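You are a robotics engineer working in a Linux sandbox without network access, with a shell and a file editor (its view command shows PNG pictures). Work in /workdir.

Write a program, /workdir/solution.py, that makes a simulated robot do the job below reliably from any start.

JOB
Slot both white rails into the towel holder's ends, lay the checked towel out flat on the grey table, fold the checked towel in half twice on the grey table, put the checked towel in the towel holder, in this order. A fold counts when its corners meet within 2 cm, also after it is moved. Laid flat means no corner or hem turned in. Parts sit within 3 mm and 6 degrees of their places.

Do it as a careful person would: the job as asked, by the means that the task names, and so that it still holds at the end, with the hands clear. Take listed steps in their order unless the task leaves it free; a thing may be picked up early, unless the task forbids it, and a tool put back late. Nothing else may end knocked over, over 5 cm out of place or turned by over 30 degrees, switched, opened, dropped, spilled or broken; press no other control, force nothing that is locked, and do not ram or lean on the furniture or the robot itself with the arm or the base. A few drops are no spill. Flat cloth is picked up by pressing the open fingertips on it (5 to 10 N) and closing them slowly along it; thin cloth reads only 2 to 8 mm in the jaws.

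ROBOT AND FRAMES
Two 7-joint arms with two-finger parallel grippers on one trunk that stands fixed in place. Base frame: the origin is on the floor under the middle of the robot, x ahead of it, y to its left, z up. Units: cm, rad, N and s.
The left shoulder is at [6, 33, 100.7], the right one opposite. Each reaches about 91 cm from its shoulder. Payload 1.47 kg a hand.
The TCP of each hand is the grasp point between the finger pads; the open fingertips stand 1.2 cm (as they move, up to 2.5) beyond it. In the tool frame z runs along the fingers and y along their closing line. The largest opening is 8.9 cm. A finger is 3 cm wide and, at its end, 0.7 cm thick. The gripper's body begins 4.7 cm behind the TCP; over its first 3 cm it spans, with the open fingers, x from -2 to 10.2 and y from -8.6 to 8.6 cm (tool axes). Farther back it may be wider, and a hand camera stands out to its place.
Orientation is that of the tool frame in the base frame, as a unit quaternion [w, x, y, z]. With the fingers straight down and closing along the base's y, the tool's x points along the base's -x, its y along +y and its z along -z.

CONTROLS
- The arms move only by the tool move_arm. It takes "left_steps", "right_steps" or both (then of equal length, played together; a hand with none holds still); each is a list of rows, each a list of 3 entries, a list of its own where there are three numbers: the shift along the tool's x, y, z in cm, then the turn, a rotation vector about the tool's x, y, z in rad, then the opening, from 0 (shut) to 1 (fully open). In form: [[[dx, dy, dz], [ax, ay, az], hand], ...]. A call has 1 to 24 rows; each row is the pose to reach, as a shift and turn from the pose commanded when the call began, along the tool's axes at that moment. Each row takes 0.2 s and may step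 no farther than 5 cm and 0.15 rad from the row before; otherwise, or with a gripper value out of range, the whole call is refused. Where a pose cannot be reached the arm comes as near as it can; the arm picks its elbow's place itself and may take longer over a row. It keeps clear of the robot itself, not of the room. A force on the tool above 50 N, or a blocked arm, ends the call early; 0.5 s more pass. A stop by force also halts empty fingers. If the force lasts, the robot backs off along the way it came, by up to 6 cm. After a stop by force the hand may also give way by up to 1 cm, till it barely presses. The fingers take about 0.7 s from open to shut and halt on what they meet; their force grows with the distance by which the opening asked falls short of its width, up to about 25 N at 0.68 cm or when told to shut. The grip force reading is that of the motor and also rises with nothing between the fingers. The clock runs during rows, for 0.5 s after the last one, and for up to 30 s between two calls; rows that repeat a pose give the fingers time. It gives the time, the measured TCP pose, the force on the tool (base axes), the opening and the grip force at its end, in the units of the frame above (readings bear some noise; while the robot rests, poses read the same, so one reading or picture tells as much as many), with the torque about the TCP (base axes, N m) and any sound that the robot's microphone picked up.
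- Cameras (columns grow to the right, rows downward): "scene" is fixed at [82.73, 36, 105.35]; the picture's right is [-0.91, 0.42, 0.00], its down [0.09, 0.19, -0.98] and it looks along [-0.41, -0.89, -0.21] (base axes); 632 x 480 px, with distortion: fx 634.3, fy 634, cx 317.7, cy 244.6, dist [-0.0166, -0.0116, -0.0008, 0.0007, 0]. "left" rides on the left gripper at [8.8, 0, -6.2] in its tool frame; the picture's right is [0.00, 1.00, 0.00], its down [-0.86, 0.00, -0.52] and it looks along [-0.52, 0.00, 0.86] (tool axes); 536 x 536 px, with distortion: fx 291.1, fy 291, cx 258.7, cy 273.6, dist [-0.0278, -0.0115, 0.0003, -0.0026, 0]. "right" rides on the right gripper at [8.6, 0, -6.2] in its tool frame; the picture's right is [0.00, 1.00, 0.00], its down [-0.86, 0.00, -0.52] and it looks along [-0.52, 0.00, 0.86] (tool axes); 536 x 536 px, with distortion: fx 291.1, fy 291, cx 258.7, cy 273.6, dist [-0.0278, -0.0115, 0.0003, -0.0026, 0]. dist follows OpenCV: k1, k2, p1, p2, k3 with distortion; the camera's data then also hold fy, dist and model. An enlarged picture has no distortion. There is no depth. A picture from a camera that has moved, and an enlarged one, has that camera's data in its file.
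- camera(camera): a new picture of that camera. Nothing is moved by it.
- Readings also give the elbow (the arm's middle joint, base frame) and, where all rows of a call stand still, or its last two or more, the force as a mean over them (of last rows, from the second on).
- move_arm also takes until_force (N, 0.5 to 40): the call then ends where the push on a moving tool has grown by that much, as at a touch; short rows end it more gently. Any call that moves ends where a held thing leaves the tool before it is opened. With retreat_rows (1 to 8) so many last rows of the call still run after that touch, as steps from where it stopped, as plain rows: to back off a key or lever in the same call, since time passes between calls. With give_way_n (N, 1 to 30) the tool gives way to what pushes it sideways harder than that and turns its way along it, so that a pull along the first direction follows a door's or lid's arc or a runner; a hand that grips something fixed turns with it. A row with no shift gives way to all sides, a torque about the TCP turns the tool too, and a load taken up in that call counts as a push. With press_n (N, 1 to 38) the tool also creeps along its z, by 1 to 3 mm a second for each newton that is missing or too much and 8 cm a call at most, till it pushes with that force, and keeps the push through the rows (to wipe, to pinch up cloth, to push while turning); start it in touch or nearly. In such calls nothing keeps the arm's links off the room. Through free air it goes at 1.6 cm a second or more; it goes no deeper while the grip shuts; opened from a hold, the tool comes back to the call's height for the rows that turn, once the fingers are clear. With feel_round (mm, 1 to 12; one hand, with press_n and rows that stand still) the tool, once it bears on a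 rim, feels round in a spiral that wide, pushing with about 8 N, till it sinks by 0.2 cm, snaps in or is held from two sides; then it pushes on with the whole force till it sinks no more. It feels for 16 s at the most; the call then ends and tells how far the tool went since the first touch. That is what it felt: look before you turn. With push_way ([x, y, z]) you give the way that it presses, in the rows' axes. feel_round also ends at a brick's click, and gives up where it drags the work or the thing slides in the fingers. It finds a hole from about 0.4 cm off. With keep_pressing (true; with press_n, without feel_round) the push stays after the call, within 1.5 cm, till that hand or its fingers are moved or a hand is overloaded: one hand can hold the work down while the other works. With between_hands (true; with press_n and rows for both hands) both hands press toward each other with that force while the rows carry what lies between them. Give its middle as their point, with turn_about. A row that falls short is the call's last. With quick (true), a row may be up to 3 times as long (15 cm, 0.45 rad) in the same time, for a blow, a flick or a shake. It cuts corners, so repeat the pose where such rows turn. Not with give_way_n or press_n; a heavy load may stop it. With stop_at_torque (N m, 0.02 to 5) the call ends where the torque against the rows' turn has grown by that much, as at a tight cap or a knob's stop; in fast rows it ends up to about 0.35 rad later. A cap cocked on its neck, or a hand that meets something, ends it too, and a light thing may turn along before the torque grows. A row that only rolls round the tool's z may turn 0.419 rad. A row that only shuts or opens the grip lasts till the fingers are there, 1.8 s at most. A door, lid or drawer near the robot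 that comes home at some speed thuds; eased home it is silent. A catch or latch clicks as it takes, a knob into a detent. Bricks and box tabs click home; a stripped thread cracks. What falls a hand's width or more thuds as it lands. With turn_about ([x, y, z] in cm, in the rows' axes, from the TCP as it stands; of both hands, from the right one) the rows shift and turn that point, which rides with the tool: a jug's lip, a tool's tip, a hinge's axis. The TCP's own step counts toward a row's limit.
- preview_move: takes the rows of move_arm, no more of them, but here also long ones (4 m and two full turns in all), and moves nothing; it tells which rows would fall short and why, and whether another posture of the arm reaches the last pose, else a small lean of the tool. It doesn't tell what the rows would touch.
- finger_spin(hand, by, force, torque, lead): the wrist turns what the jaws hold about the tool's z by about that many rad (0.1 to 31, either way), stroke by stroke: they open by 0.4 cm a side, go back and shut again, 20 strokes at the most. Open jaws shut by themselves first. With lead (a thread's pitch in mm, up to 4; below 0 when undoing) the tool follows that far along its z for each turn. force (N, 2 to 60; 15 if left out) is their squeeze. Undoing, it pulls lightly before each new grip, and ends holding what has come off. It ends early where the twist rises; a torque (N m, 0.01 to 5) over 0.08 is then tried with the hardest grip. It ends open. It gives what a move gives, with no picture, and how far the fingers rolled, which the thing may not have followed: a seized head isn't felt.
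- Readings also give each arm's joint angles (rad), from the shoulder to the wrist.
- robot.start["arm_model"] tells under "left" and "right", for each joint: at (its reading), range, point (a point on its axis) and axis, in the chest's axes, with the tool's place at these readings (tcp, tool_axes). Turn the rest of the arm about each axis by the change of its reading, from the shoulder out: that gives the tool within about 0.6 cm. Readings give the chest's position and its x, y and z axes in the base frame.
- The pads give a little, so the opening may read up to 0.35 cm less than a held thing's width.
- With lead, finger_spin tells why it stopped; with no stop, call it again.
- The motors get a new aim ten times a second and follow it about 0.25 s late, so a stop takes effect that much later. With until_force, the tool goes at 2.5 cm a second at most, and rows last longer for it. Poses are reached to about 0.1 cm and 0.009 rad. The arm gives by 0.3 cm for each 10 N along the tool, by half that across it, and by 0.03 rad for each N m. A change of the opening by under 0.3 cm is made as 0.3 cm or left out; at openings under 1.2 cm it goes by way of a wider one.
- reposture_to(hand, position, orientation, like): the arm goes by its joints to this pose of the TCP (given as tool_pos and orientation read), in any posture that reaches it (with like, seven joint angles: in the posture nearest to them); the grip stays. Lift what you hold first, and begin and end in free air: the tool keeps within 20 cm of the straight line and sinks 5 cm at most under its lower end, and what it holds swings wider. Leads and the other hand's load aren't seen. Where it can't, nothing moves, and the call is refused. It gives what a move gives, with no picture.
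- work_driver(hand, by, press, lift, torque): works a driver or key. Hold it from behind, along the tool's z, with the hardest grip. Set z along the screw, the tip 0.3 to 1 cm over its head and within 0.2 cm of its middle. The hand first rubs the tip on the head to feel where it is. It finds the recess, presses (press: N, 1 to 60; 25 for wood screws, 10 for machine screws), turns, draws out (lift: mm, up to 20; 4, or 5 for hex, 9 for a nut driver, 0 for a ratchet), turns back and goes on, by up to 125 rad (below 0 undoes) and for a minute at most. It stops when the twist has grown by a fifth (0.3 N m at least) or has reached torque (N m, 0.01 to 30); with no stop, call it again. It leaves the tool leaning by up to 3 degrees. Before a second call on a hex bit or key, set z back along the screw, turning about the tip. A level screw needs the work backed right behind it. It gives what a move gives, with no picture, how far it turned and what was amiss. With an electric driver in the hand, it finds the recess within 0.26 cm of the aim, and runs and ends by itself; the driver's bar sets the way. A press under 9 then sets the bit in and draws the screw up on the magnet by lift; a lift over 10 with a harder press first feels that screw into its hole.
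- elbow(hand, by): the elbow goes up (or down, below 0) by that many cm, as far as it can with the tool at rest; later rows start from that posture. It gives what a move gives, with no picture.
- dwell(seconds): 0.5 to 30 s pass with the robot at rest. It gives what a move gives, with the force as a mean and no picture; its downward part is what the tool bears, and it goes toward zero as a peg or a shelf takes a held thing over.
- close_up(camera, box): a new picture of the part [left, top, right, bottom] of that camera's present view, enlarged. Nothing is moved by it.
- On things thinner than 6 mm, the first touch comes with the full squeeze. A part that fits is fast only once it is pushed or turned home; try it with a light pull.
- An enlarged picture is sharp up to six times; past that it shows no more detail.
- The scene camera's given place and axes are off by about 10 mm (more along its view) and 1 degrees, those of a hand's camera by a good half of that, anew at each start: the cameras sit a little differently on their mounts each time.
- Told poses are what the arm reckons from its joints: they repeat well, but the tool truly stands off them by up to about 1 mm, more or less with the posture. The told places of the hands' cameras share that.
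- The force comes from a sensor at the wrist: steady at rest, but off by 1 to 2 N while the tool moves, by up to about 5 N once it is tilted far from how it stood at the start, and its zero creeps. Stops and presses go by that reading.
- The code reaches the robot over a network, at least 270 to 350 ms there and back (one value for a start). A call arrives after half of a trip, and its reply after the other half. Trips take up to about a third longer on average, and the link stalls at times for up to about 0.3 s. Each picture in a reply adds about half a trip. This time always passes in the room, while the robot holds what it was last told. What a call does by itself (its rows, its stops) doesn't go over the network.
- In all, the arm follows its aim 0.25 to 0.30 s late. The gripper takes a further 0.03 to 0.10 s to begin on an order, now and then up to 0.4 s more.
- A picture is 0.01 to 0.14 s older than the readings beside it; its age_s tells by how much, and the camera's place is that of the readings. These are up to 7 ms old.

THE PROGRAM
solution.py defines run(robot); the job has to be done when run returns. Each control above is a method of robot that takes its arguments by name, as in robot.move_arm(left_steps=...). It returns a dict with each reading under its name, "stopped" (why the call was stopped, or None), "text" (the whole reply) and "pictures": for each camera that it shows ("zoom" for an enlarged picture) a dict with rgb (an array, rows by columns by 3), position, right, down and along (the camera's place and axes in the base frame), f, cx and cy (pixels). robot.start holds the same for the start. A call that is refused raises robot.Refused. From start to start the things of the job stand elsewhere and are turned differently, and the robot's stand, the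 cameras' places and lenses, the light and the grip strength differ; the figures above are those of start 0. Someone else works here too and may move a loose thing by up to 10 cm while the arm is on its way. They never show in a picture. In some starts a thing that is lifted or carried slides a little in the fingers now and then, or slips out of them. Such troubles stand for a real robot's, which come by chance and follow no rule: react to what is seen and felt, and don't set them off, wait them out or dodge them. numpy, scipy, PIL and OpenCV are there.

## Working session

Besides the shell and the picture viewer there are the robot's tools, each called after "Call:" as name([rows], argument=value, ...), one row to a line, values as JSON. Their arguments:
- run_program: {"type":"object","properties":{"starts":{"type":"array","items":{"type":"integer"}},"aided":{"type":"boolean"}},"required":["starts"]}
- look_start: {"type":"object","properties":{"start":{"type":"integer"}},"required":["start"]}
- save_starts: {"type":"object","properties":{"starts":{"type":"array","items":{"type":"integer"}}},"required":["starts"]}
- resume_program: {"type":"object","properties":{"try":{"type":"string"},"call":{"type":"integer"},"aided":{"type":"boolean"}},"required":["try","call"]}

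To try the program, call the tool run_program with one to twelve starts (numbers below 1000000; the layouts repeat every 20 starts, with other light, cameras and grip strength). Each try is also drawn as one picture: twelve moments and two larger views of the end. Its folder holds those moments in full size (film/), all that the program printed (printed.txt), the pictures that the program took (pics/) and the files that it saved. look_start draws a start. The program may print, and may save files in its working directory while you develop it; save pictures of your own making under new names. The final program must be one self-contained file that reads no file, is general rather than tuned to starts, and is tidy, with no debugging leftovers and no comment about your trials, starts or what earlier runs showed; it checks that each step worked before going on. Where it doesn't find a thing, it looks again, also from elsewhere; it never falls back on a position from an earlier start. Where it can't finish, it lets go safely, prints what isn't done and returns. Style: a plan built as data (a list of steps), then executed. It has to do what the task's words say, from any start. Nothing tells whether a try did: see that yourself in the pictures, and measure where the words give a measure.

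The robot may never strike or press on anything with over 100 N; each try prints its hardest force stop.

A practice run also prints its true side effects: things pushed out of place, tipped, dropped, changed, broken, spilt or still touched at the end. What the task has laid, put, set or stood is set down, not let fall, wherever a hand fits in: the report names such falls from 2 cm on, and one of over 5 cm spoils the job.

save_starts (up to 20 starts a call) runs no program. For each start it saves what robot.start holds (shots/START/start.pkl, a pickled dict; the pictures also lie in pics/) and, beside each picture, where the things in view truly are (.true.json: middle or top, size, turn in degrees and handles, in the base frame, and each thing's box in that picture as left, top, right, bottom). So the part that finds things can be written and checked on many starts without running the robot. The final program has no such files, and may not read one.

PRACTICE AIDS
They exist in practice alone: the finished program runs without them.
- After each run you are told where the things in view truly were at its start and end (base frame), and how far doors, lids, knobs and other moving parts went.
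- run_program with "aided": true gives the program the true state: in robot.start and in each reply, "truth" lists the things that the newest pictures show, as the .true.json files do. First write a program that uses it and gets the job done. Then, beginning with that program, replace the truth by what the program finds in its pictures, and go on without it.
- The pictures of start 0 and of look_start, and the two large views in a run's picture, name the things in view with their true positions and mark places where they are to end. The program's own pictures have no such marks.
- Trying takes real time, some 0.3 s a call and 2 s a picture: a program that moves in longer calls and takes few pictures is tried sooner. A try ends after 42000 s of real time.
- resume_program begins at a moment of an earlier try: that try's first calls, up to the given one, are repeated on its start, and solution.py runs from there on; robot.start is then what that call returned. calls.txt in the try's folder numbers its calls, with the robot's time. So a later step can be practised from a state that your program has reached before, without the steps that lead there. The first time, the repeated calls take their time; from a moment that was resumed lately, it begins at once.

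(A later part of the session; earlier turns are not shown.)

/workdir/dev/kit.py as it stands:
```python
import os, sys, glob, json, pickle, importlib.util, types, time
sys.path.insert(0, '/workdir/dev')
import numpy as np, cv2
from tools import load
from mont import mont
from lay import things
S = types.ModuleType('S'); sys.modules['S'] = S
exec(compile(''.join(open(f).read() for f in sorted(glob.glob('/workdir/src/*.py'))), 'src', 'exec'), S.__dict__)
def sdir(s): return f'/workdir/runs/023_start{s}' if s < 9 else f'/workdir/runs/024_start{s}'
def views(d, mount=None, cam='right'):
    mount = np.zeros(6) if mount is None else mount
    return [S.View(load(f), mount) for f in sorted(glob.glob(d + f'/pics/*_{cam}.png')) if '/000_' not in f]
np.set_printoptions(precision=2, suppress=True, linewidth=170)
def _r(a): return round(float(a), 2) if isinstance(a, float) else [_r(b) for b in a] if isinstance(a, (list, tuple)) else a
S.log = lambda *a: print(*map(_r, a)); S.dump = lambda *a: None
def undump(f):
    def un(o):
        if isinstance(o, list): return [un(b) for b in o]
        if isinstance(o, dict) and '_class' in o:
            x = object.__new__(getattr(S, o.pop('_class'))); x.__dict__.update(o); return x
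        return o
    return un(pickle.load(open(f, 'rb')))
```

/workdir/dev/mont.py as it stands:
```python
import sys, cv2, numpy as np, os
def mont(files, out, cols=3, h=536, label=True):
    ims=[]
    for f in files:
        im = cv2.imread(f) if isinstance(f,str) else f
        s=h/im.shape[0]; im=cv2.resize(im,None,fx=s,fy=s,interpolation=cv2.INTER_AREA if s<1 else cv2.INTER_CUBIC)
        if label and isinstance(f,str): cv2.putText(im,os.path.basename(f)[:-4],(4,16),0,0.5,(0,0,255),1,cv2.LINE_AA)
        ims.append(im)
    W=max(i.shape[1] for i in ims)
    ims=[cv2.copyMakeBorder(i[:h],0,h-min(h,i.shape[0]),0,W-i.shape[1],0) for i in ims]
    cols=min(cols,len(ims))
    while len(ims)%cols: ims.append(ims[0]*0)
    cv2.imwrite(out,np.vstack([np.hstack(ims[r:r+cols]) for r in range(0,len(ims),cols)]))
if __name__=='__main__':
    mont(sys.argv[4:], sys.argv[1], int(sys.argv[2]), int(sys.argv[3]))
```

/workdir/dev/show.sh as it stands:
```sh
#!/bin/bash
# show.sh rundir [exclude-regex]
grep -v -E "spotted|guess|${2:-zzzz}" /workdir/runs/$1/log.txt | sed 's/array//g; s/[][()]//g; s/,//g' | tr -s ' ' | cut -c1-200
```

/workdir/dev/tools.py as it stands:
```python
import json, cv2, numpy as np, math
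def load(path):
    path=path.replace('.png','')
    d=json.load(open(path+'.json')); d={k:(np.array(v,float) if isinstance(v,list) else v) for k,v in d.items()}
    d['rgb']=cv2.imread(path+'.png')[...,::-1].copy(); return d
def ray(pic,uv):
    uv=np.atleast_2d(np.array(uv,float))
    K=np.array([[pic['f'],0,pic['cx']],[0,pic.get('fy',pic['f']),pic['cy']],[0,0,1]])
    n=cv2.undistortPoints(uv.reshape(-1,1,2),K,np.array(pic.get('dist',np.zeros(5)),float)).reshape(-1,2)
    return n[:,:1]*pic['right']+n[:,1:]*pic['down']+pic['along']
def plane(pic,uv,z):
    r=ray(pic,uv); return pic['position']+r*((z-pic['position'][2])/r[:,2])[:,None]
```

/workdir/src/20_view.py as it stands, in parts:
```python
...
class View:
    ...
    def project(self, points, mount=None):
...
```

```bash
cd /workdir && for s in 152 155; do echo "=== $s"; bash dev/show.sh 053_start$s "  moved|^cloth|^spot" | awk '/hang the towel/{p=1} p' | grep -E "STEP|flat\?|far end|TROUBLE|pinch|taut" | cut -c1-170; done
```

```text
=== 152
STEP hang the towel by a corner 134.1
pinch 'left' 68.47 4.6 74.18 0.25 7.6 0.01 -0.01
STEP stretch its diagonal 175.2
pinch 'right' 40.62 -1.57 74.16 0.25 5.6 0.01 0. 
taut 49.91 0.3 -2.8 -0.3 -0.5 2.8 -0.2
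STEP lay it down by a hem 208.3
pinch 'right' 46.18 12.17 74.06 0.25 6.4 -0. 0.01
taut 23.92 0.2 -2.5 -0.2 -0.1 2.2 0.2
STEP lay the towel flat 256.8
flat? 36.97 33.08 36.29 32.75 1.29 0.79 70.11 17.29 33.16 18.41 33.38 -14.67 69.66 -15.46
far end True 32.79 70.07 17.53 0.65 69.6 -15.25 0.43
pinch 'left' 68.68 12.51 74.2 0.32 7.7 0.01 -0. 'right' 68.44 -10.21 74.08 0.32 7.3 0.01 -0. 
taut 24.07 0.5 -2.4 -0.3 -0.3 2.4 0. 
flat? 46.96 33.99 47.23 31.11 1.9 1.0 79.13 17.06 32.25 19.86 32.19 -14.13 79.42 -14.05
far end False 28.99 79.91 14.96 2.0 79.76 -14.03 1.12
pinch 'left' 76.75 12.82 74.36 0.47 7.6 0.09 -0. 'right' 77.15 -11.18 74.19 0.25 7.5 0.11 0.01
taut 23.85 0.3 -2.1 -0.3 -0.2 1.6 -0.1
flat? 33.9 33.13 33.58 33.1 0.61 0.73 66.42 18.54 32.54 19.36 31.29 -13.74 64.87 -14.52
far end True 33.06 66.27 18.48 0.41 64.72 -14.55 0.35
pinch 'left' 64.87 13.46 74.21 0.25 6.9 0.01 0. 'right' 63.85 -9.41 74.1 0.32 6.4 0.01 0.01
taut 24.0 0.3 -2.1 -0.7 -0.7 1.9 -0.4
flat? 46.95 33.67 46.92 31.84 1.66 1.0 79.47 17.57 32.52 17.84 32.43 -15.82 79.33 -14.27
far end False 31.43 78.92 17.26 2.0 79.64 -14.16 0.99
pinch 'left' 76.38 13.71 74.25 0.65 8.1 0.06 -0.01 'right' 76.89 -10.76 74.21 0.25 6.7 0.11 0.01
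taut 23.98 0.7 -2.9 -0.7 -0.4 2.7 -1. 
flat? 33.46 33.55 33.7 33.11 1.98 0.73 65.87 17.19 32.45 18.75 31.43 -14.78 65.11 -15.91
far end False 33.51 63.14 17.42 2.0 65.35 -16.03 0.53
pinch 'left' 61.32 13.03 74.25 0.72 7.0 0.01 -0.02 'right' 62.75 -12.23 74.23 0.76 6.2 0.01 0.02
taut 23.98 0.4 -2.6 -0.9 -0.3 2.1 -0.8
flat? 33.32 31.58 32.75 31.4 1.55 0.68 66.86 -12.54 62.89 20.54 31.46 17.44 35.56 -15.05
far end True 32.91 63.15 20.58 0.39 66.75 -12.13 0.36
pinch 'left' 62.32 15.19 74.19 0.25 6.6 0.01 -0. 'right' 64.99 -7.32 74.14 0.25 6.3 0. -0.
taut 23.97 0.6 -2.6 -0.8 -0.4 2. 0.2
TROUBLE Trouble'the towel does not come to lie flat'
=== 155
STEP hang the towel by a corner 128.8
pinch 'left' 61.64 -4.47 74.15 0.36 6.8 0.01 -0. 
STEP stretch its diagonal 172.9
pinch 'right' 45.54 -15.52 74.14 0.43 6.8 0. -0.
taut 50.05 0.3 -3.1 0.2 0. 3.2 0. 
STEP lay it down by a hem 207.9
pinch 'right' 42.17 -2.82 74.19 0.14 8.7 -0. 0.
pinch 'right' 42.12 -4.14 74.27 0.47 6.3 0. 0.01
taut 23.76 0.1 -2.8 0. 0.4 2.5 -0.4
STEP lay the towel flat 276.5
flat? 36.36 30.37 20.89 21.12 4.26 0.44 62.73 -20.17 37.66 6.17 27.12 -22.32 45.46 -32.32
far end False 32.23 44.05 4.76 2.0 57.53 -24.52 2.0
pinch 'left' 42.19 1.2 74.22 0.43 6.9 0.01 -0. 'right' 54.68 -21.73 74.12 0.11 7.3 0.01 0. 
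flat? 37.5 29.91 19.99 20.53 4.34 0.43 63.27 -21.09 38.41 6.98 28.99 -21.4 45.91 -32.05
far end False 34.25 45.06 5.58 2.0 56.96 -26.53 2.0
pinch 'left' 42.94 2.13 74.19 0.4 7.1 0.01 -0.01 'right' 54.21 -23.61 74.16 0.0 5.7 0.01 -0. 
flat? 39.78 30.95 17.97 20.32 4.5 0.43 63.88 -21.48 37.57 8.36 32.35 -22.15 46.91 -32.67
far end False 37.32 44.24 7.43 2.0 56.17 -27.93 2.0
pinch 'left' 42.43 3.87 74.25 0.47 6.5 0.01 -0. 'right' 53.64 -24.62 74.22 0.0 8.1 -0. 0.01
flat? 41.66 31.37 18.02 19.77 4.76 0.43 64.61 -22.88 37.69 8.91 33.92 -22.23 47.96 -33.54
far end False 38.68 44.53 7.34 2.0 57.21 -29.2 2.0
pinch 'left' 42.72 3.74 74.28 1.33 6.9 0.01 -0. 'right' 54.83 -26.13 74.16 0.0 8.2 -0. 0.01
flat? 42.18 32.4 16.74 19.33 3.97 0.42 64.97 -23.54 38.18 9.04 35.38 -23.23 48.49 -33.65
far end False 39.85 44.33 7.99 2.0 56.9 -29.82 2.0
pinch 'left' 42.41 4.48 74.24 0.25 6.3 0. -0. 'right' 54.6 -26.47 74.22 0.0 7.0 0. -0.
flat? 41.86 33.08 18.42 17.44 3.92 0.43 65.08 -24.07 39.15 8.8 35.39 -24.07 50.83 -34.11
far end False 41.95 44.23 9.15 2.0 57.32 -30.72 2.0
pinch 'left' 42.39 5.44 74.28 0.79 7.1 0.01 -0.01 'right' 55.03 -27.48 74.28 0.22 6.0 0. 0.
taut 29.07 0.2 0. 0.1 0.2 0. -0.3
TROUBLE Trouble'the towel does not come to lie flat'
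STEP hang the towel by a corner 471.7
pinch 'left' 48.34 -5.76 74.22 0.25 6.7 0.01 -0. 
STEP stretch its diagonal 511.9
pinch 'right' 44.54 -12.03 74.21 0.22 6.9 0. 0.
taut 40.57 0.8 -3.3 0.3 -0.1 3.3 -0.2
STEP lay it down by a hem 540.2
pinch 'right' 45.93 -1.89 74.13 0.25 7.4 0. 0.
taut 27.91 0.1 -3.4 0.1 0.1 3.1 -0.2
STEP lay the towel flat 587.8
flat? 10.57 22.08 35.6 28.09 3.09 0.32 34.35 3.89 30.59 -5.99 35.19 -27.59 61.43 -3.53
TROUBLE Trouble"the towel's far end does not lie open"
```

```bash
cd /workdir/dev && cat t12.py; cat t11.py; python3 t12.py 053_start152; ls ../runs/053_start152 | head -80 | tr '\n' ' '
```

```text
from t11 import *
import sys
ims=[]
for r in sys.argv[1:]:
    r,_,sel=r.partition(':')
    fs=sorted(glob.glob(f'/workdir/runs/{r}/dump_*_cloth.pkl'))
    if sel: fs=[fs[int(k)] for k in sel.split(',')]
    for f in fs:
        v,near=undump(f)
        try: im=draw(S.Cloth(v,near),27)[::-1,::-1].copy()
        except Exception as e: print(f,e); continue
        cv2.putText(im,r[4:]+' '+os.path.basename(f)[5:7],(4,16),0,.55,(0,0,255),1); ims.append(im)
mont(ims,'/workdir/tmp/m.png',6,320)
from kit import *
def draw(c,half=18,sc=1):
    ch=c.chart; t=c.tones; g=np.exp(t[...,2])*170; im=np.stack([g/np.exp(t[...,1]),g,g*np.exp(t[...,0])],-1).clip(0,255).astype(np.uint8).copy()
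    P=lambda p:tuple(np.int32(ch.pixel(p)).tolist())
    cv2.polylines(im,[np.int32(ch.pixel(c.outline))],True,(255,0,0),1)
    for k in c.corners():
        col=(0,0,255) if k.flaw<1.2 else (255,0,255) if k.flaw<2.2 else (60,60,60)
        for e in k.edges: cv2.line(im,P(k.tip),P(k.tip+3*e),col,1)
        cv2.putText(im,'%.1f'%k.flaw,P(k.tip-2*k.inward),0,.45,col,1)
    x,y=P(c.centre); h=int(half/ch.cell); im=cv2.copyMakeBorder(im,h,h,h,h,0)
    return im[y:y+2*h,x:x+2*h].copy()
if __name__=='__main__':
  ims=[];tb=[]
  for s in list(range(12))+list(range(13,20)):
    v=views(sdir(s))[-1]; T=things(s); t=time.time(); c=S.Cloth(v,(50,-10)); ks=c.corners()
    true=np.array(T['checked towel']['own_corners'][2][:2])
    H=T['towel holder']; tab=S.Table([v],c.centre,S.holder_at(H['centre'],np.radians(H['yaw']+90)))
    print(s,[round(k.flaw,1) for k in ks[:3]],ks[0].tip-true,'edge',tab.edge-(T['grey table_top']['top'][0]-39),round(time.time()-t,1))
    ims.append(draw(c))
    im=np.stack([np.clip(tab._to_anything*25,0,255),np.clip(tab._to_anything*25,0,255),np.clip(tab._to_tall*25,0,255)],-1).astype(np.uint8); tb.append(im)
  mont(ims[:5]+tb,'/workdir/tmp/m.png',8,230)
calls.txt dump_01_examine.pkl dump_02_examine.pkl dump_03_cloth.pkl dump_04_cloth.pkl dump_05_cloth.pkl dump_06_cloth.pkl dump_07_cloth.pkl dump_08_cloth.pkl dump_09_cloth.pkl dump_10_cloth.pkl dump_11_cloth.pkl film film.png log.txt pics printed.txt solution.py state_0000.0.pkl state_0005.6.pkl state_0026.9.pkl state_0036.1.pkl state_0081.2.pkl state_0125.6.pkl state_0134.1.pkl state_0175.2.pkl state_0208.3.pkl state_0256.8.pkl 
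```

View /workdir/tmp/m.png

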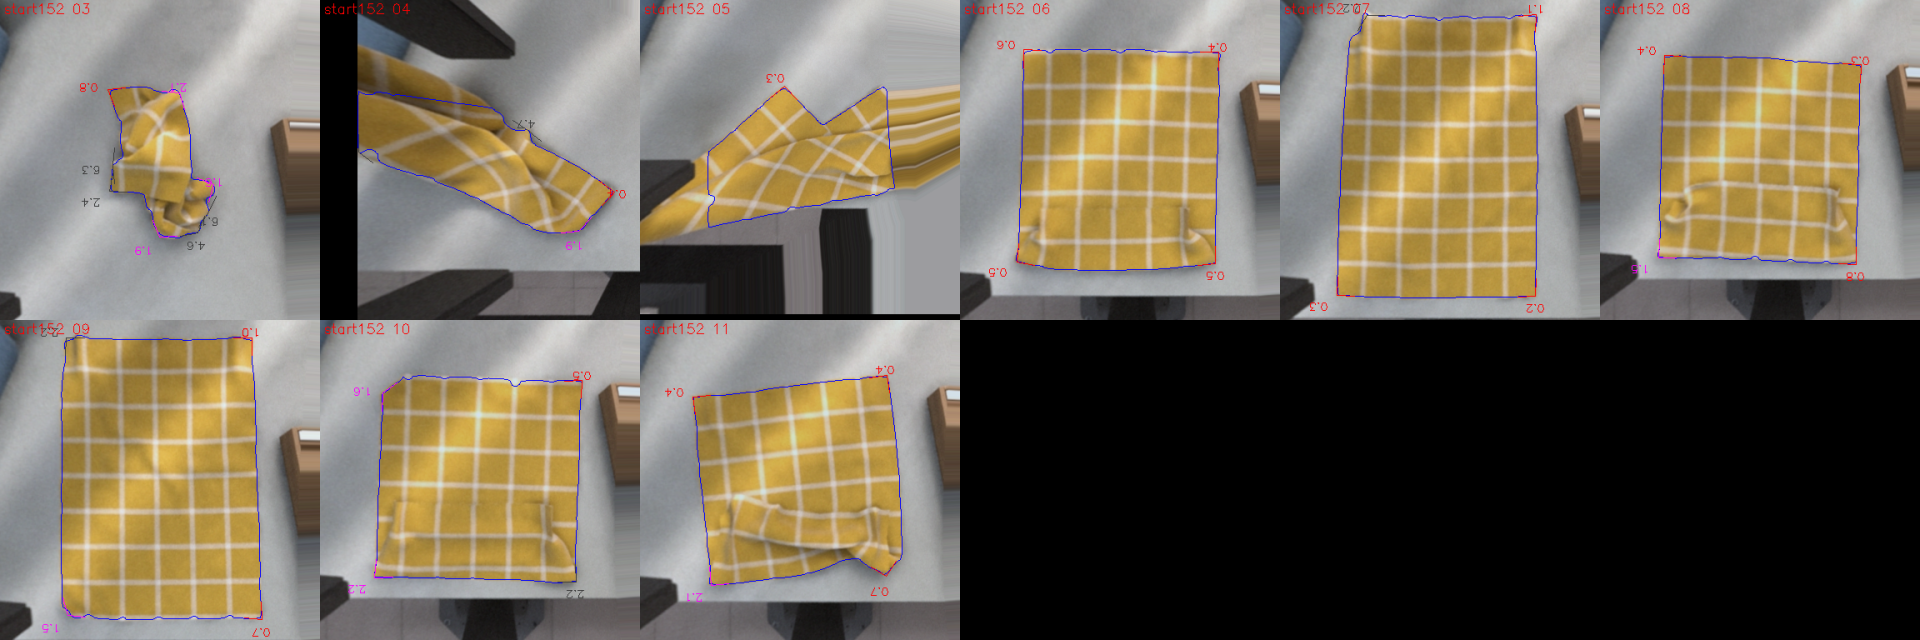

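View /workdir/runs/053_start158/film.png

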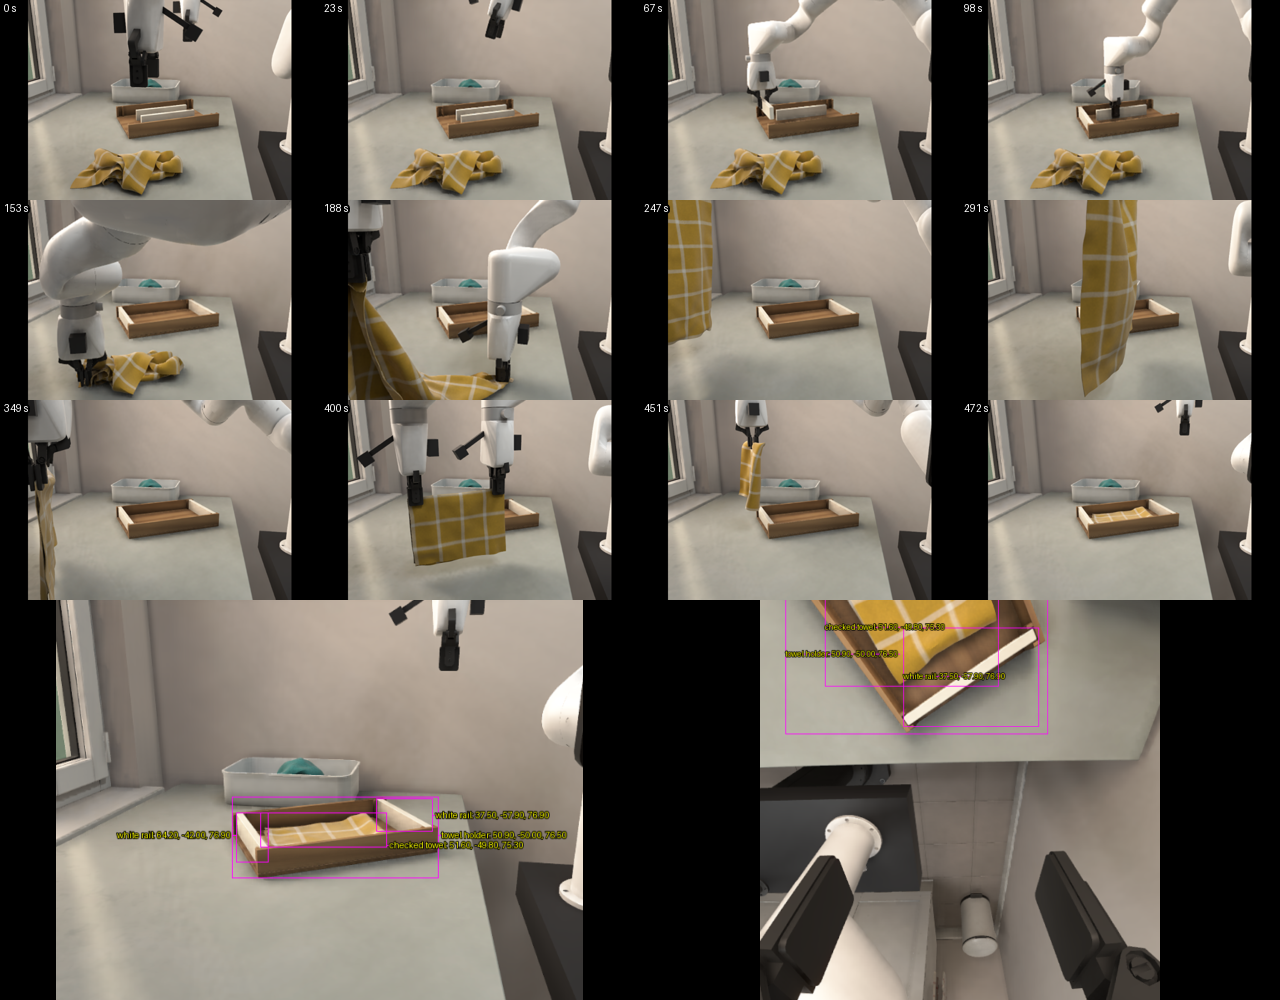

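```bash
cd /workdir && bash dev/show.sh 053_start152 "  moved|^cloth|^spot" | awk '/lay it down by a hem/{p=1} p' | grep -E "STEP|flat\?|TRUTH" | cut -c1-150; python3 -c "import mujoco" ; which gcc g++ cc clang; python3 -c "import numba"
```

```text
STEP lay it down by a hem 208.3
 TRUTH -8.3 -16.7 1.1 6.8 -11.0 0.1 -5.2 22.2 9.5 6.6 5.5 0.3 42.58 4.9 0.35 86.6 pairs 26.7 36.5 16.2 22.4 39.9 16.5
 TRUTH -2.6 -16.2 8.6 -1.1 14.9 8.4 1.9 13.0 48.5 2.0 -11.7 48.6 47.45 1.2 0.12 125.8 pairs 40.5 40.3 31.1 24.7 49.6 48.3
 TRUTH -1.0 -16.1 8.7 -1.2 15.4 8.4 1.1 12.6 48.5 1.2 -12.0 48.6 48.23 1.47 0.11 125.8 pairs 40.2 40.3 31.5 24.6 49.1 48.7
 TRUTH -1.4 -15.0 6.9 -2.7 15.2 7.0 2.1 11.9 50.5 2.1 -12.2 50.9 80.02 1.88 0.13 127.2 pairs 44.2 43.9 30.2 24.1 51.3 52. 
STEP lay the towel flat 256.8
 TRUTH 12.8 -16.9 0.8 13.4 16.1 0.1 -13.1 12.5 0.2 -13.0 -11.8 0.2 56.43 1.18 0.76 77.4 pairs 26.3 26.7 33. 24.3 39.2 38.4
flat? 36.97 33.08 36.29 32.75 1.29 0.79 70.11 17.29 33.16 18.41 33.38 -14.67 69.66 -15.46
 TRUTH 1.5 -11.9 48.4 1.3 11.6 48.2 -0.3 16.0 7.7 -2.6 -15.8 7.6 47.78 1.95 0.13 125.6 pairs 41.2 40.8 23.4 31.9 49.4 49.1
 TRUTH 0.5 -11.8 48.4 0.3 11.6 48.2 -0.0 16.0 7.8 -0.7 -15.8 7.7 48.82 1.85 0.13 125.6 pairs 40.9 40.6 23.4 31.8 49.2 49. 
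 TRUTH 1.5 -11.8 48.3 1.3 11.5 48.4 -0.8 16.2 7.9 -1.9 -16.0 7.7 23.72 1.95 0.13 125.6 pairs 41. 40.8 23.2 32.2 49.2 49.2
 TRUTH 23.8 -15.4 0.7 21.9 12.6 0.1 -22.7 18.2 0.3 -23.0 -15.2 0.1 55.3 1.05 0.97 75.8 pairs 46.8 45. 28.1 33.4 57.4 52.8
flat? 46.96 33.99 47.23 31.11 1.9 1.0 79.13 17.06 32.25 19.86 32.19 -14.13 79.42 -14.05
 TRUTH 3.1 -12.2 48.5 0.9 12.0 46.9 -1.1 16.4 9.3 -2.8 -16.0 9.8 47.12 1.45 0.15 125.7 pairs 39.3 37.9 24.4 32.4 48.7 46.6
 TRUTH 1.6 -12.4 48.5 -0.1 12.7 46.8 -0.3 15.9 9.5 -1.2 -16.1 9.9 48.6 1.62 0.15 125.7 pairs 38.9 37.4 25.2 32. 48.2 46.8
 TRUTH 4.1 -12.2 51.2 3.8 11.6 48.6 -3.3 16.5 8.2 -4.5 -15.8 8.0 78.83 1.85 0.15 127.5 pairs 44.2 41.3 23.9 32.4 52.3 49.7
 TRUTH -10.1 -12.6 0.4 -12.5 12.0 0.2 12.1 17.0 0.1 10.6 -16.4 0.1 54.12 1.45 0.71 77.5 pairs 21. 25.1 24.8 33.3 37. 36.6
flat? 33.9 33.13 33.58 33.1 0.61 0.73 66.42 18.54 32.54 19.36 31.29 -13.74 64.87 -14.52
 TRUTH -2.4 -15.6 7.6 -2.8 13.8 9.9 2.6 13.0 48.3 2.7 -11.2 48.2 46.92 1. 0.13 125.5 pairs 41.2 38.8 29.5 24.2 50. 46.1
 TRUTH -0.9 -15.8 7.6 -1.6 13.7 10.0 1.2 13.1 48.3 1.2 -11.1 48.3 48.25 0.88 0.13 125.6 pairs 41. 38.4 29.6 24.2 50. 45.7
 TRUTH -1.8 -15.6 7.9 -3.3 13.0 10.1 2.6 13.1 48.3 2.5 -10.6 48.3 22.8 0.48 0.13 125.6 pairs 40.9 38.7 28.7 23.7 49.8 45.3
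 TRUTH -24.0 -16.6 0.1 -22.0 15.0 2.2 22.8 16.7 0.1 23.1 -15.2 0.1 56.35 0.67 0.97 76.2 pairs 47. 44.9 31.7 31.9 57.4 54.2
flat? 46.95 33.67 46.92 31.84 1.66 1.0 79.47 17.57 32.52 17.84 32.43 -15.82 79.33 -14.27
 TRUTH -2.6 -16.0 10.0 -3.8 13.8 11.6 3.6 13.4 47.7 2.8 -11.2 48.4 47.35 0.35 0.15 125.6 pairs 39.1 36.9 29.9 24.6 48.2 45. 
 TRUTH -1.4 -15.8 10.0 -2.4 14.0 11.6 2.4 13.1 47.8 1.5 -11.3 48.5 48.62 0.5 0.14 125.7 pairs 38.9 36.5 29.9 24.4 47.7 44.9
 TRUTH -3.4 -16.0 8.4 -4.5 14.9 10.0 4.4 12.5 51.3 3.6 -11.5 51.2 79.22 0.88 0.15 127.8 pairs 43.6 42.3 31. 24. 52.1 49.6
 TRUTH 10.7 -16.4 1.0 8.5 14.2 0.1 -9.3 13.6 0.2 -10.0 -11.2 0.2 54.17 0.25 0.72 77.5 pairs 21.4 17.8 30.7 24.8 36.1 31.4
flat? 33.46 33.55 33.7 33.11 1.98 0.73 65.87 17.19 32.45 18.75 31.43 -14.78 65.11 -15.91
 TRUTH 1.8 -13.3 47.9 2.8 9.9 49.1 -0.9 17.4 10.4 -3.8 -13.9 8.4 48.68 2.62 0.16 125.9 pairs 39.9 39.6 23.3 31.5 48.5 47.6
 TRUTH 0.5 -13.1 48.0 1.4 10.1 49.2 1.5 16.6 10.7 -3.6 -13.7 8.4 49.95 2.38 0.15 125.9 pairs 39.8 39. 23.2 30.8 47.7 47.5
 TRUTH 3.7 -13.2 51.1 3.1 9.8 52.8 -2.7 17.4 9.5 -4.1 -14.1 7.3 79.6 2.68 0.15 129.1 pairs 44.5 44.3 23.1 31.6 52. 51.9
 TRUTH -10.5 -14.6 0.3 -10.0 10.4 0.2 8.5 18.6 0.1 12.1 -14.4 0.1 54.62 1.9 0.66 77.7 pairs 22.6 20.2 25. 33.2 38.3 33.2
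flat? 33.32 31.58 32.75 31.4 1.55 0.68 66.86 -12.54 62.89 20.54 31.46 17.44 35.56 -15.05
 TRUTH -2.0 -15.4 8.1 -3.2 13.3 9.4 2.6 13.4 48.5 2.6 -11.2 48.5 46.8 0.73 0.13 125.7 pairs 40.9 39.5 28.8 24.6 49.8 46.5
 TRUTH -0.3 -15.8 8.2 -1.7 13.6 9.3 1.1 13.4 48.5 1.0 -11.2 48.5 48.33 0.65 0.13 125.7 pairs 40.6 39.3 29.6 24.5 49.8 46.5
 TRUTH -2.0 -15.4 8.2 -3.2 12.9 9.4 2.6 13.4 48.4 2.5 -11.0 48.5 22.78 0.48 0.13 125.6 pairs 40.8 39.4 28.4 24.4 49.7 46.2which: no gcc in (/usr/local/sbin:/usr/local/bin:/usr/sbin:/usr/bin:/sbin:/bin)
which: no g++ in (/usr/local/sbin:/usr/local/bin:/usr/sbin:/usr/bin:/sbin:/bin)
which: no cc in (/usr/local/sbin:/usr/local/bin:/usr/sbin:/usr/bin:/sbin:/bin)
which: no clang in (/usr/local/sbin:/usr/local/bin:/usr/sbin:/usr/bin:/sbin:/bin)
Traceback (most recent call last):
  File "<string>", line 1, in <module>
    import numba
ModuleNotFoundError: No module named 'numba'
```

```bash
cd /workdir/dev && cat kit.py && cat > t23.py <<'E'
from kit import *
import sys
# raw crops round given points: RUN:idx:x,y
ims=[]
for a in sys.argv[1:]:
    r,i,p=a.split(':'); f=glob.glob(f'/workdir/runs/{r}/dump_{int(i):02d}_*.pkl')[0]
    v=undump(f)[0]; P=v.project(np.array([*map(float,p.split(',')),74.5])); x,y=P.round().astype(int); h=45
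    im=cv2.copyMakeBorder(v.rgb[...,::-1].copy(),h,h,h,h,0)[y:y+2*h,x:x+2*h]
    im=cv2.resize(im,None,fx=5,fy=5,interpolation=cv2.INTER_CUBIC); cv2.putText(im,a[4:],(4,16),0,.55,(0,0,255),1); ims.append(im)
mont(ims,'/workdir/tmp/m.png',4,450)
E
python3 t23.py 053_start152:7:77,15 053_start152:9:34,16 053_start152:10:63,16 053_start152:9:78,15; bash show.sh 053_start142 "  moved|^spot" | grep -B3 "STEP pinch its middle"; ls ../runs/053_start142/dump* ../runs/053_start148/dump* | tr '\n' ' '
```

```text
import os, sys, glob, json, pickle, importlib.util, types, time
sys.path.insert(0, '/workdir/dev')
import numpy as np, cv2
from tools import load
from mont import mont
from lay import things
S = types.ModuleType('S'); sys.modules['S'] = S
exec(compile(''.join(open(f).read() for f in sorted(glob.glob('/workdir/src/*.py'))), 'src', 'exec'), S.__dict__)
def sdir(s): return f'/workdir/runs/023_start{s}' if s < 9 else f'/workdir/runs/024_start{s}'
def views(d, mount=None, cam='right'):
    mount = np.zeros(6) if mount is None else mount
    return [S.View(load(f), mount) for f in sorted(glob.glob(d + f'/pics/*_{cam}.png')) if '/000_' not in f]
np.set_printoptions(precision=2, suppress=True, linewidth=170)
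def _r(a): return round(float(a), 2) if isinstance(a, float) else [_r(b) for b in a] if isinstance(a, (list, tuple)) else a
S.log = lambda *a: print(*map(_r, a)); S.dump = lambda *a: None
def undump(f):
    def un(o):
        if isinstance(o, list): return [un(b) for b in o]
        if isinstance(o, dict) and '_class' in o:
            x = object.__new__(getattr(S, o.pop('_class'))); x.__dict__.update(o); return x
        return o
    return un(pickle.load(open(f, 'rb')))
cloth 52.8 -11.92 1546.34 0.4 0.7 0.8 0.8
 TRUTH -26.2 -13.0 0.6 -19.9 18.5 2.3 25.3 13.0 0.1 20.7 -18.5 0.1 53.18 -12.1 0.98 76.3 pairs 47.2 45.6 32.2 31.8 57.7 55. 
flat? 46.87 33.74 46.99 31.81 0.87 1.0 78.66 0.75 32.33 7.77 27.19 -25.58 73.9 -30.7 
STEP pinch its middle 538.2
../runs/053_start142/dump_01_examine.pkl ../runs/053_start142/dump_02_examine.pkl ../runs/053_start142/dump_03_cloth.pkl ../runs/053_start142/dump_04_cloth.pkl ../runs/053_start142/dump_05_cloth.pkl ../runs/053_start142/dump_06_cloth.pkl ../runs/053_start142/dump_07_cloth.pkl ../runs/053_start142/dump_08_cloth.pkl ../runs/053_start142/dump_09_cloth.pkl ../runs/053_start142/dump_10_cloth.pkl ../runs/053_start142/dump_11_cloth.pkl ../runs/053_start142/dump_12_cloth.pkl ../runs/053_start142/dump_13_cloth.pkl ../runs/053_start142/dump_14_cloth.pkl ../runs/053_start142/dump_15_cloth.pkl ../runs/053_start142/dump_16_cloth.pkl ../runs/053_start142/dump_17_cloth.pkl ../runs/053_start142/dump_18_cloth.pkl ../runs/053_start142/dump_19_cloth.pkl ../runs/053_start142/dump_20_carry.pkl ../runs/053_start142/dump_21_cloth.pkl ../runs/053_start148/dump_01_examine.pkl ../runs/053_start148/dump_02_examine.pkl ../runs/053_start148/dump_03_cloth.pkl ../runs/053_start148/dump_04_cloth.pkl ../runs/053_start148/dump_05_cloth.pkl ../runs/053_start148/dump_06_cloth.pkl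 ../runs/053_start148/dump_07_cloth.pkl ../runs/053_start148/dump_08_cloth.pkl ../runs/053_start148/dump_09_cloth.pkl ../runs/053_start148/dump_10_cloth.pkl ../runs/053_start148/dump_11_cloth.pkl ../runs/053_start148/dump_12_cloth.pkl ../runs/053_start148/dump_13_cloth.pkl ../runs/053_start148/dump_14_cloth.pkl ../runs/053_start148/dump_15_cloth.pkl ../runs/053_start148/dump_16_cloth.pkl ../runs/053_start148/dump_17_cloth.pkl ../runs/053_start148/dump_18_cloth.pkl ../runs/053_start148/dump_19_cloth.pkl ../runs/053_start148/dump_20_cloth.pkl ../runs/053_start148/dump_21_cloth.pkl ../runs/053_start148/dump_22_cloth.pkl ../runs/053_start148/dump_23_cloth.pkl ../runs/053_start148/dump_24_cloth.pkl ../runs/053_start148/dump_25_cloth.pkl 
```

View /workdir/tmp/m.png

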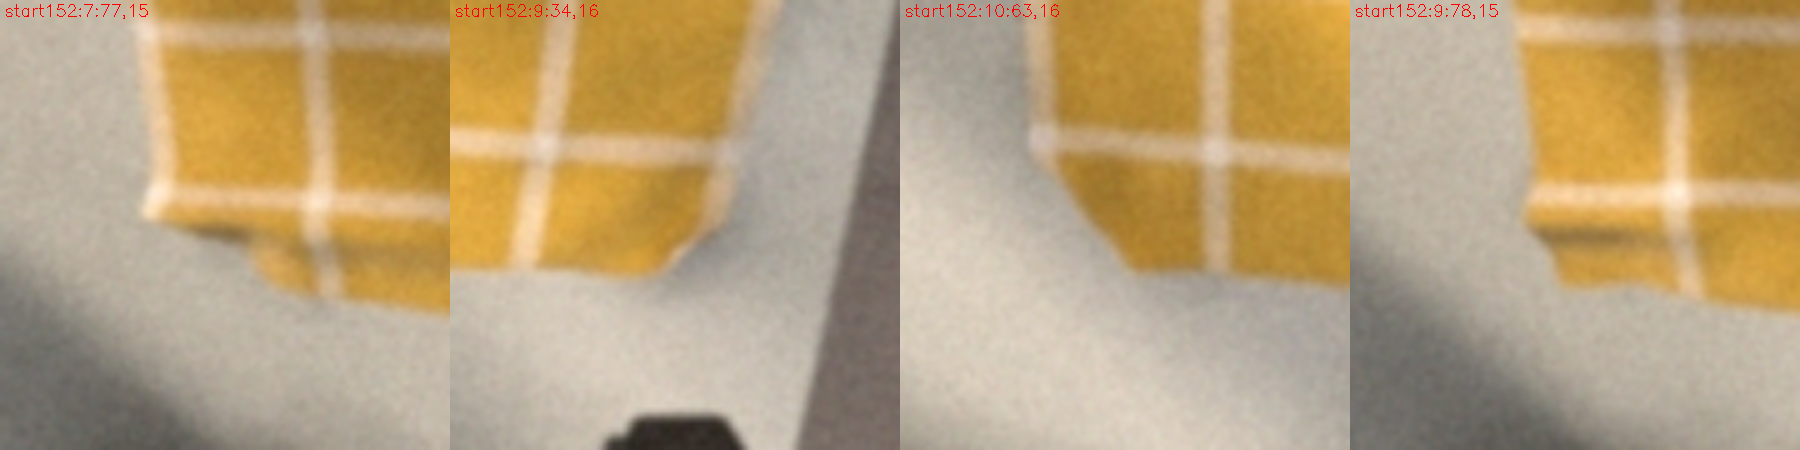

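```bash
cd /workdir && for s in 143 147 157 148 141; do echo "=== $s"; bash dev/show.sh 053_start$s "  moved|^spot" | awk '/hang the towel/{p=1} /pinch its middle/{p=0} p' | grep -E "STEP|flat\?|far end|TROUBLE|pinch|taut|tail|next" | cut -c1-110 | sed 's/STEP //' | head -44; done
```

```text
=== 143
hang the towel by a corner 135.1
pinch 'left' 56.43 -4.28 74.14 0.43 6.9 0. -0.01
tail 33.98 -18.05 2.0 33.33
stretch its diagonal 183.2
pinch 'right' 35.03 -14.45 74.23 0.23 7.3 0.01 0. 
taut 51.83 -0.1 -2.8 -0.6 -0.7 2.7 0.4
lay it down by a hem 218.2
next corner 47.49 -0.37 0.49 45.11 -12.82 2.74 47.35 -1.39
pinch 'right' 44.31 0.81 74.14 0.29 7.8 0. 0.
taut 24.13 -0.3 -3. -0.2 0. 2.6 0.1
lay the towel flat 279.1
flat? 33.66 33.34 38.46 32.93 2.52 0.78 66.78 5.98 33.12 5.49 30.3 -27.73 68.75 -26.9 
far end False 32.34 64.01 5.16 2.0 68.4 -26.88 0.43
pinch 'left' 61.99 1.18 74.19 0.56 7.2 0.01 -0.01 'right' 65.6 -23.5 74.19 0.56 8.5 -0. 0.01
TROUBLE Slipped'stopped in row 3 left hand: the held thing left the tool; the commanded pose is now the measur
hang the towel by a corner 319.7
pinch 'left' 34.93 -26.7 74.24 0.4 5.6 0. -0.01
tail 45.85 -5.27 2.0 16.38
TROUBLE Trouble'the towel does not hang to its full length'
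hang the towel by a corner 385.5
pinch 'left' 45.11 -6.67 74.47 0.29 8.1 0.01 -0.01
TROUBLE Trouble'the towel is not in sight'
hang the towel by a corner 454.5
pinch 'left' 56.96 -6.45 74.63 0.85 8.0 0.01 0. 
tail 43.12 -6.84 2.0 19.0
TROUBLE Trouble'the towel does not hang to its full length'
hang the towel by a corner 524.5
pinch 'left' 39.76 -3.36 74.2 0.16 6.1 0. -0.01
pinch 'left' 40.33 -2.3 74.23 0.43 7.2 0.01 -0. 
tail 50.79 3.5 2.0 6.45
TROUBLE Trouble'the towel does not hang to its full length'
=== 147
hang the towel by a corner 147.7
pinch 'left' 71.49 -4.33 74.41 0.41 7.5 0.07 -0.18
tail 45.64 -13.86 2.0 27.63
stretch its diagonal 194.6
pinch 'right' 46.36 -10.21 74.33 1.16 6.3 0. -0.
taut 46.97 -0.3 -3.2 0. 0.3 3.5 0. 
lay it down by a hem 226.4
next corner 52.94 -6.16 0.36 54.32 -20.62 1.33 32.17 -6.22 6.67 55. -3.95
pinch 'right' 50.1 -4.37 74.14 0.35 6.8 0. -0.01
taut 25.66 -0.4 -2.1 0. 0.6 2.9 0.1
lay the towel flat 277.8
flat? 34.69 31.83 29.5 31.88 1.97 0.66 37.02 4.88 36.78 -29.81 68.27 -25.17 68.89 4.33
far end False 28.47 68.54 4.46 0.5 67.43 -23.99 2.0
pinch 'left' 65.81 1.47 74.14 0.43 5.7 0. -0.01 'right' 64.56 -21.15 74.33 0.49 7.8 0. -0.
taut 22.43 -0.4 -2.2 0.3 0.1 2.9 0.1
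flat? 33.66 24.76 30.23 30.25 1.84 0.57 31.6 2.48 35.21 -30.99 59.78 -27.98 61.85 2.18
far end False 27.23 62.14 1.33 2.0 62.24 -25.9 1.48
pinch 'left' 59.31 -1.46 74.25 0.41 6.6 0.01 -0.01 'right' 58.51 -24.85 74.92 3.0 7.5 0.01 0. 
TROUBLE Slipped'stopped in row 3 right hand: the held thing left the tool; the commanded pose is now the measu
hang the towel by a corner 403.4
pinch 'left' 39.4 -28.21 74.21 1.19 6.3 0. -0.01
tail 48.62 -6.38 2.0 19.8
TROUBLE Trouble'the towel does not hang to its full length'
hang the towel by a corner 474.2
pinch 'left' 45.15 -5.62 74.2 0.19 8.2 0.01 -0.01
tail 43.89 -9.23 0.5 25.04
stretch its diagonal 517.0
pinch 'right' 46.18 -6.42 74.13 0.24 7.5 0. -0.
taut 48.35 0.1 -3.4 0.2 -0.2 3.9 -0.3
lay it down by a hem 548.8
next corner 57.64 -0.29 0.3 49.98 -15.38 0.37 55. -3.25
pinch 'right' 54.51 1.16 74.11 0.24 7.5 0. 0.
taut 24.73 -0.7 -2.8 0.1 0.4 3.5 -0.1
lay the towel flat 601.6
flat? 32.03 25.84 34.44 33.05 0.91 0.63 64.68 -23.33 61.58 8.55 35.76 7.78 31.77 -26.43
far end True 31.7 62.23 8.48 0.44 65.08 -23.09 0.51
pinch 'left' 60.98 3.32 74.12 0.27 5.8 0.01 -0. 'right' 62.97 -18.3 74.13 0.24 7.0 0.01 0. 
taut 24.04 -0.5 -2.1 0. -0.1 2.5 -0.1
flat? 46.91 33.33 47.72 31.59 1.31 1.0 81.71 4.83 34.87 7.35 33.33 -25.95 81.04 -26.75
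far end False 31.56 81.4 4.38 2.0 81.22 -27.17 0.82
pinch 'left' 78.87 0.91 74.59 0.51 6.7 0.35 -0.01 'right' 78.48 -23.6 74.18 0.24 6.4 0.06 0.02
taut 24.14 -0.3 -2.4 -0.3 0.1 2.9 -0.2
flat? 32.81 30.13 33.97 31.79 0.9 0.67 62.92 -25.63 62.04 7.16 31.91 6.83 31.16 -27.12
far end True 32.44 61.96 7.33 0.29 63.15 -25.09 0.54
=== 157
hang the towel by a corner 129.5
pinch 'left' 58.28 -0.63 74.13 0.32 6.7 0.01 -0.01
tail 43.4 -13.25 2.0 30.92
stretch its diagonal 171.9
pinch 'right' 43.22 -9.43 74.14 0.0 6.6 0.01 0. 
tail 42.01 -13.37 2.0 31.78
pinch 'right' 43.51 -8.8 74.14 0.0 7.7 0.01 0.01
tail 43.01 -14.63 2.0 32.3
pinch 'right' 43.65 -8.81 74.15 0.0 6.8 0. 0.01
TROUBLE Trouble"the towel's corner cannot be pinched"
hang the towel by a corner 250.8
pinch 'left' 35.14 -7.35 74.21 0.0 8.1 -0. 0.
pinch 'left' 35.82 -7.14 74.32 0.59 7.9 0. 0.
tail 50.64 -5.55 1.31 20.66
TROUBLE Trouble'the towel does not hang to its full length'
hang the towel by a corner 351.3
pinch 'left' 48.73 -1.53 74.46 0.77 7.6 -0. -0.01
tail 50.56 -0.49 2.0 16.33
TROUBLE Trouble'the towel does not hang to its full length'
hang the towel by a corner 420.5
pinch 'left' 63.32 -11.69 74.35 0.48 7.1 0.05 -0.04
tail 43.6 -6.43 0.81 25.27
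stretch its diagonal 467.9
pinch 'right' 45.75 -2.97 74.12 0.24 8.4 0. 0.01
taut 45.98 0.1 -3. 0. 0.5 3.1 0.1
lay it down by a hem 496.6
next corner 51.26 -8.4 0.48 53.56 4.82 0.51 54. -0.71
pinch 'right' 48.14 -6.86 74.23 0.24 6.0 0. 0.01
taut 28.9 0. -0.3 0. 0.3 0.1 0. 
lay the towel flat 543.7
flat? 35.58 18.65 35.48 21.65 1.67 0.46 35.46 11.75 33.63 -23.79 52.03 -26.82 56.83 8.33
far end False 35.07 55.65 7.48 2.0 50.12 -27.16 0.52
pinch 'left' 52.51 5.02 74.33 0.24 8.6 0. -0. 'right' 48.7 -23.43 74.13 0.44 6.2 0.01 0. 
taut 29.05 0.3 -0.4 0.4 0.7 0.2 0.3
flat? 37.13 12.16 30.99 17.01 2.07 0.32 36.11 13.18 32.88 -23.81 44.96 -25.2 51.12 5.17
far end False 31.57 51.81 6.79 2.0 43.87 -23.77 2.0
pinch 'left' 48.82 3.96 74.29 0.44 6.2 0.01 -0.01 'right' 41.17 -20.86 74.34 0.65 7.0 0.01 0. 
taut 28.95 0.2 -0.5 0.5 0.6 0.3 0.2
flat? 35.99 10.29 30.42 13.68 2.86 0.25 46.26 -25.45 44.93 10.51 35.51 6.36 32.66 -23.92
far end False 33.03 46.36 9.35 2.0 47.32 -23.66 2.0
pinch 'left' 43.24 6.91 74.47 0.36 8.6 0.01 -0. 'right' 44.15 -21.39 74.25 0.44 5.9 0.01 0. 
taut 28.88 0.2 -0.3 0.6 0.6 0.6 0.4
flat? 33.18 9.83 32.53 11.35 2.25 0.23 33.53 8.7 34.38 -24.47 44.03 -22.6 44.82 9.93
far end False 30.38 47.19 9.29 2.0 45.62 -21.05 1.46
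=== 148
hang the towel by a corner 133.4
pinch 'left' 73.58 4.65 74.2 0.43 7.0 0.08 0. 
tail 46.87 4.68 0.47 28.34
stretch its diagonal 177.3
pinch 'right' 50.81 5.29 74.16 0.24 5.9 0.01 0.01
taut 51.66 -0.4 -3.8 -0.3 0.6 3.7 0. 
lay it down by a hem 210.5
next corner 48.7 13.83 2.0 60. 14.25
TROUBLE Trouble'no corner lies beside the held one'
hang the towel by a corner 228.7
pinch 'left' 43.8 38.63 74.2 0.56 5.0 0. 0.
tail 43.63 1.39 0.74 32.95
stretch its diagonal 278.6
pinch 'right' 44.22 5.31 74.17 0.32 7.3 0. 0.01
taut 51.77 -0.4 -3. -0.1 0.9 3.2 -0.4
lay it down by a hem 318.7
next corner 56.11 19.46 0.39 60.02 14.3 
pinch 'right' 52.95 20.96 74.11 0.24 5.7 0. -0.
taut 22.38 -0.6 -2.2 0.5 0.6 2.2 -0.6
lay the towel flat 365.1
flat? 33.17 31.45 33.14 32.22 1.04 0.69 43.06 26.33 32.47 -5.11 62.07 -15.74 73.37 15.41
far end True 33.41 73.17 15.47 0.49 62.03 -16.02 0.58
pinch 'left' 70.39 11.17 74.12 0.24 7.1 0. 0. 'right' 62.3 -10.55 74.14 0.24 6.5 0. -0.
taut 24.04 -0.4 -2.2 -0.1 1. 2.1 -0.6
flat? 44.3 30.94 48.04 32.83 1.96 0.95 87.6 15.86 44.11 24.27 34.11 -5.01 80.82 -16.27
far end True 31.39 87.78 14.7 1.43 80.8 -15.91 1.03
pinch 'left' 85.86 10.09 74.67 0.28 7.2 0.45 -0.13 'right' 81.17 -11.21 74.54 0.24 6.1 0.27 -0.08
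taut 22.65 -1.1 -2.3 0. 1. 2.4 -0.7
flat? 45.81 29.47 46.97 29.25 1.84 0.89 86.8 13.72 42.28 24.55 34.25 -3.8 79.93 -14.72
far end False 28.53 87.02 13.1 2.0 80.36 -14.65 1.02
pinch 'left' 83.88 10.8 74.6 0.28 7.1 0.37 -0.1 'right' 78.59 -10.91 74.35 0.24 7.6 0.19 -0.03
taut 22.36 -0.7 -2.3 -0.2 0.9 2. -0.4
flat? 30.09 32.27 34.18 28.33 2.19 0.63 38.35 24.47 29.56 -4.31 61.48 -9.09 66.67 24.7 
far end True 32.69 67.11 23.1 0.36 61.15 -9.04 0.35
pinch 'left' 65.04 18.46 74.14 0.36 7.3 0.01 -0. 'right' 60.83 -3.86 74.14 0.24 7.4 0. 0.
taut 24.01 -0.7 -2.2 0. 0.7 2.1 -0.6
flat? 45.14 32.18 47.34 32.24 1.11 0.97 87.47 15.55 42.99 23.24 34.19 -7.71 80.8 -16. 
far end True 31.2 87.77 14.77 1.39 80.74 -15.63 0.95
pinch 'left' 85.65 10.24 74.74 0.24 7.4 0.45 -0.12 'right' 81.16 -11.27 74.5 0.56 6.6 0.26 -0.08
taut 24.13 -0.7 -2.2 -0.1 1.2 1.8 -1. 
flat? 46.53 33.47 46.83 31.97 0.98 0.99 85.91 15.71 40.14 24.08 34.15 -8.85 80.47 -15.8 
=== 141
hang the towel by a corner 142.5
pinch 'left' 56.52 -14.45 74.2 0.24 6.7 0. -0.01
tail 38.87 -25.21 0.67 30.81
stretch its diagonal 181.6
pinch 'right' 41.37 -22.15 74.13 0.31 8.1 0.01 -0. 
taut 51.81 -0.5 -2.8 -0.2 -0.1 2.8 -0.5
lay it down by a hem 216.3
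next corner 46. -8.
TROUBLE Trouble'no corner lies beside the held one'
hang the towel by a corner 233.9
pinch 'left' 40.07 -24.82 74.19 0.24 7.3 0. -0.01
tail 33.21 -28.44 0.53 36.32
stretch its diagonal 277.0
pinch 'right' 32.72 -24.95 74.13 0.24 6.4 0. -0.
taut 51.98 0.1 -2.1 -0.2 -0.2 2.3 -0.8
lay it down by a hem 308.6
next corner 44.95 -6.24 0.26 18.56 -3.27 6.43 46. -7.92
pinch 'right' 41.76 -7.55 74.12 0.41 7.0 0.01 0. 
taut 25.67 -0.3 -2.4 -0.6 0.1 2.7 -0.2
lay the towel flat 357.8
flat? 34.84 33.16 33.64 33.16 1.35 0.74 64.66 -0.35 29.83 -1.03 31.81 -34.13 65.44 -33.5 
far end True 33.34 64.27 -0.14 0.33 65.22 -33.46 0.26
pinch 'left' 63.36 -5.36 74.2 0.24 7.1 0. 0. 'right' 63.97 -28.46 74.12 0.24 6.1 0. -0.
taut 24.06 -1. -1.9 -0.5 0.3 2.6 -0.4
flat? 47.53 33.8 46.71 31.59 0.54 1.0 72.63 -1.66 25.1 -1.03 25.44 -34.84 72.12 -33.25
```

```bash
cd /workdir/dev && python3 t12.py 053_start141:1,2 053_start142:1,2 053_start143:1,2 053_start144:1,2 053_start146:1,2 053_start147:1,2 053_start148:1,2 053_start155:1,2,3,4 053_start157:1,2 053_start158:1,2 053_start152:1,2
```

```text
(no output)
```

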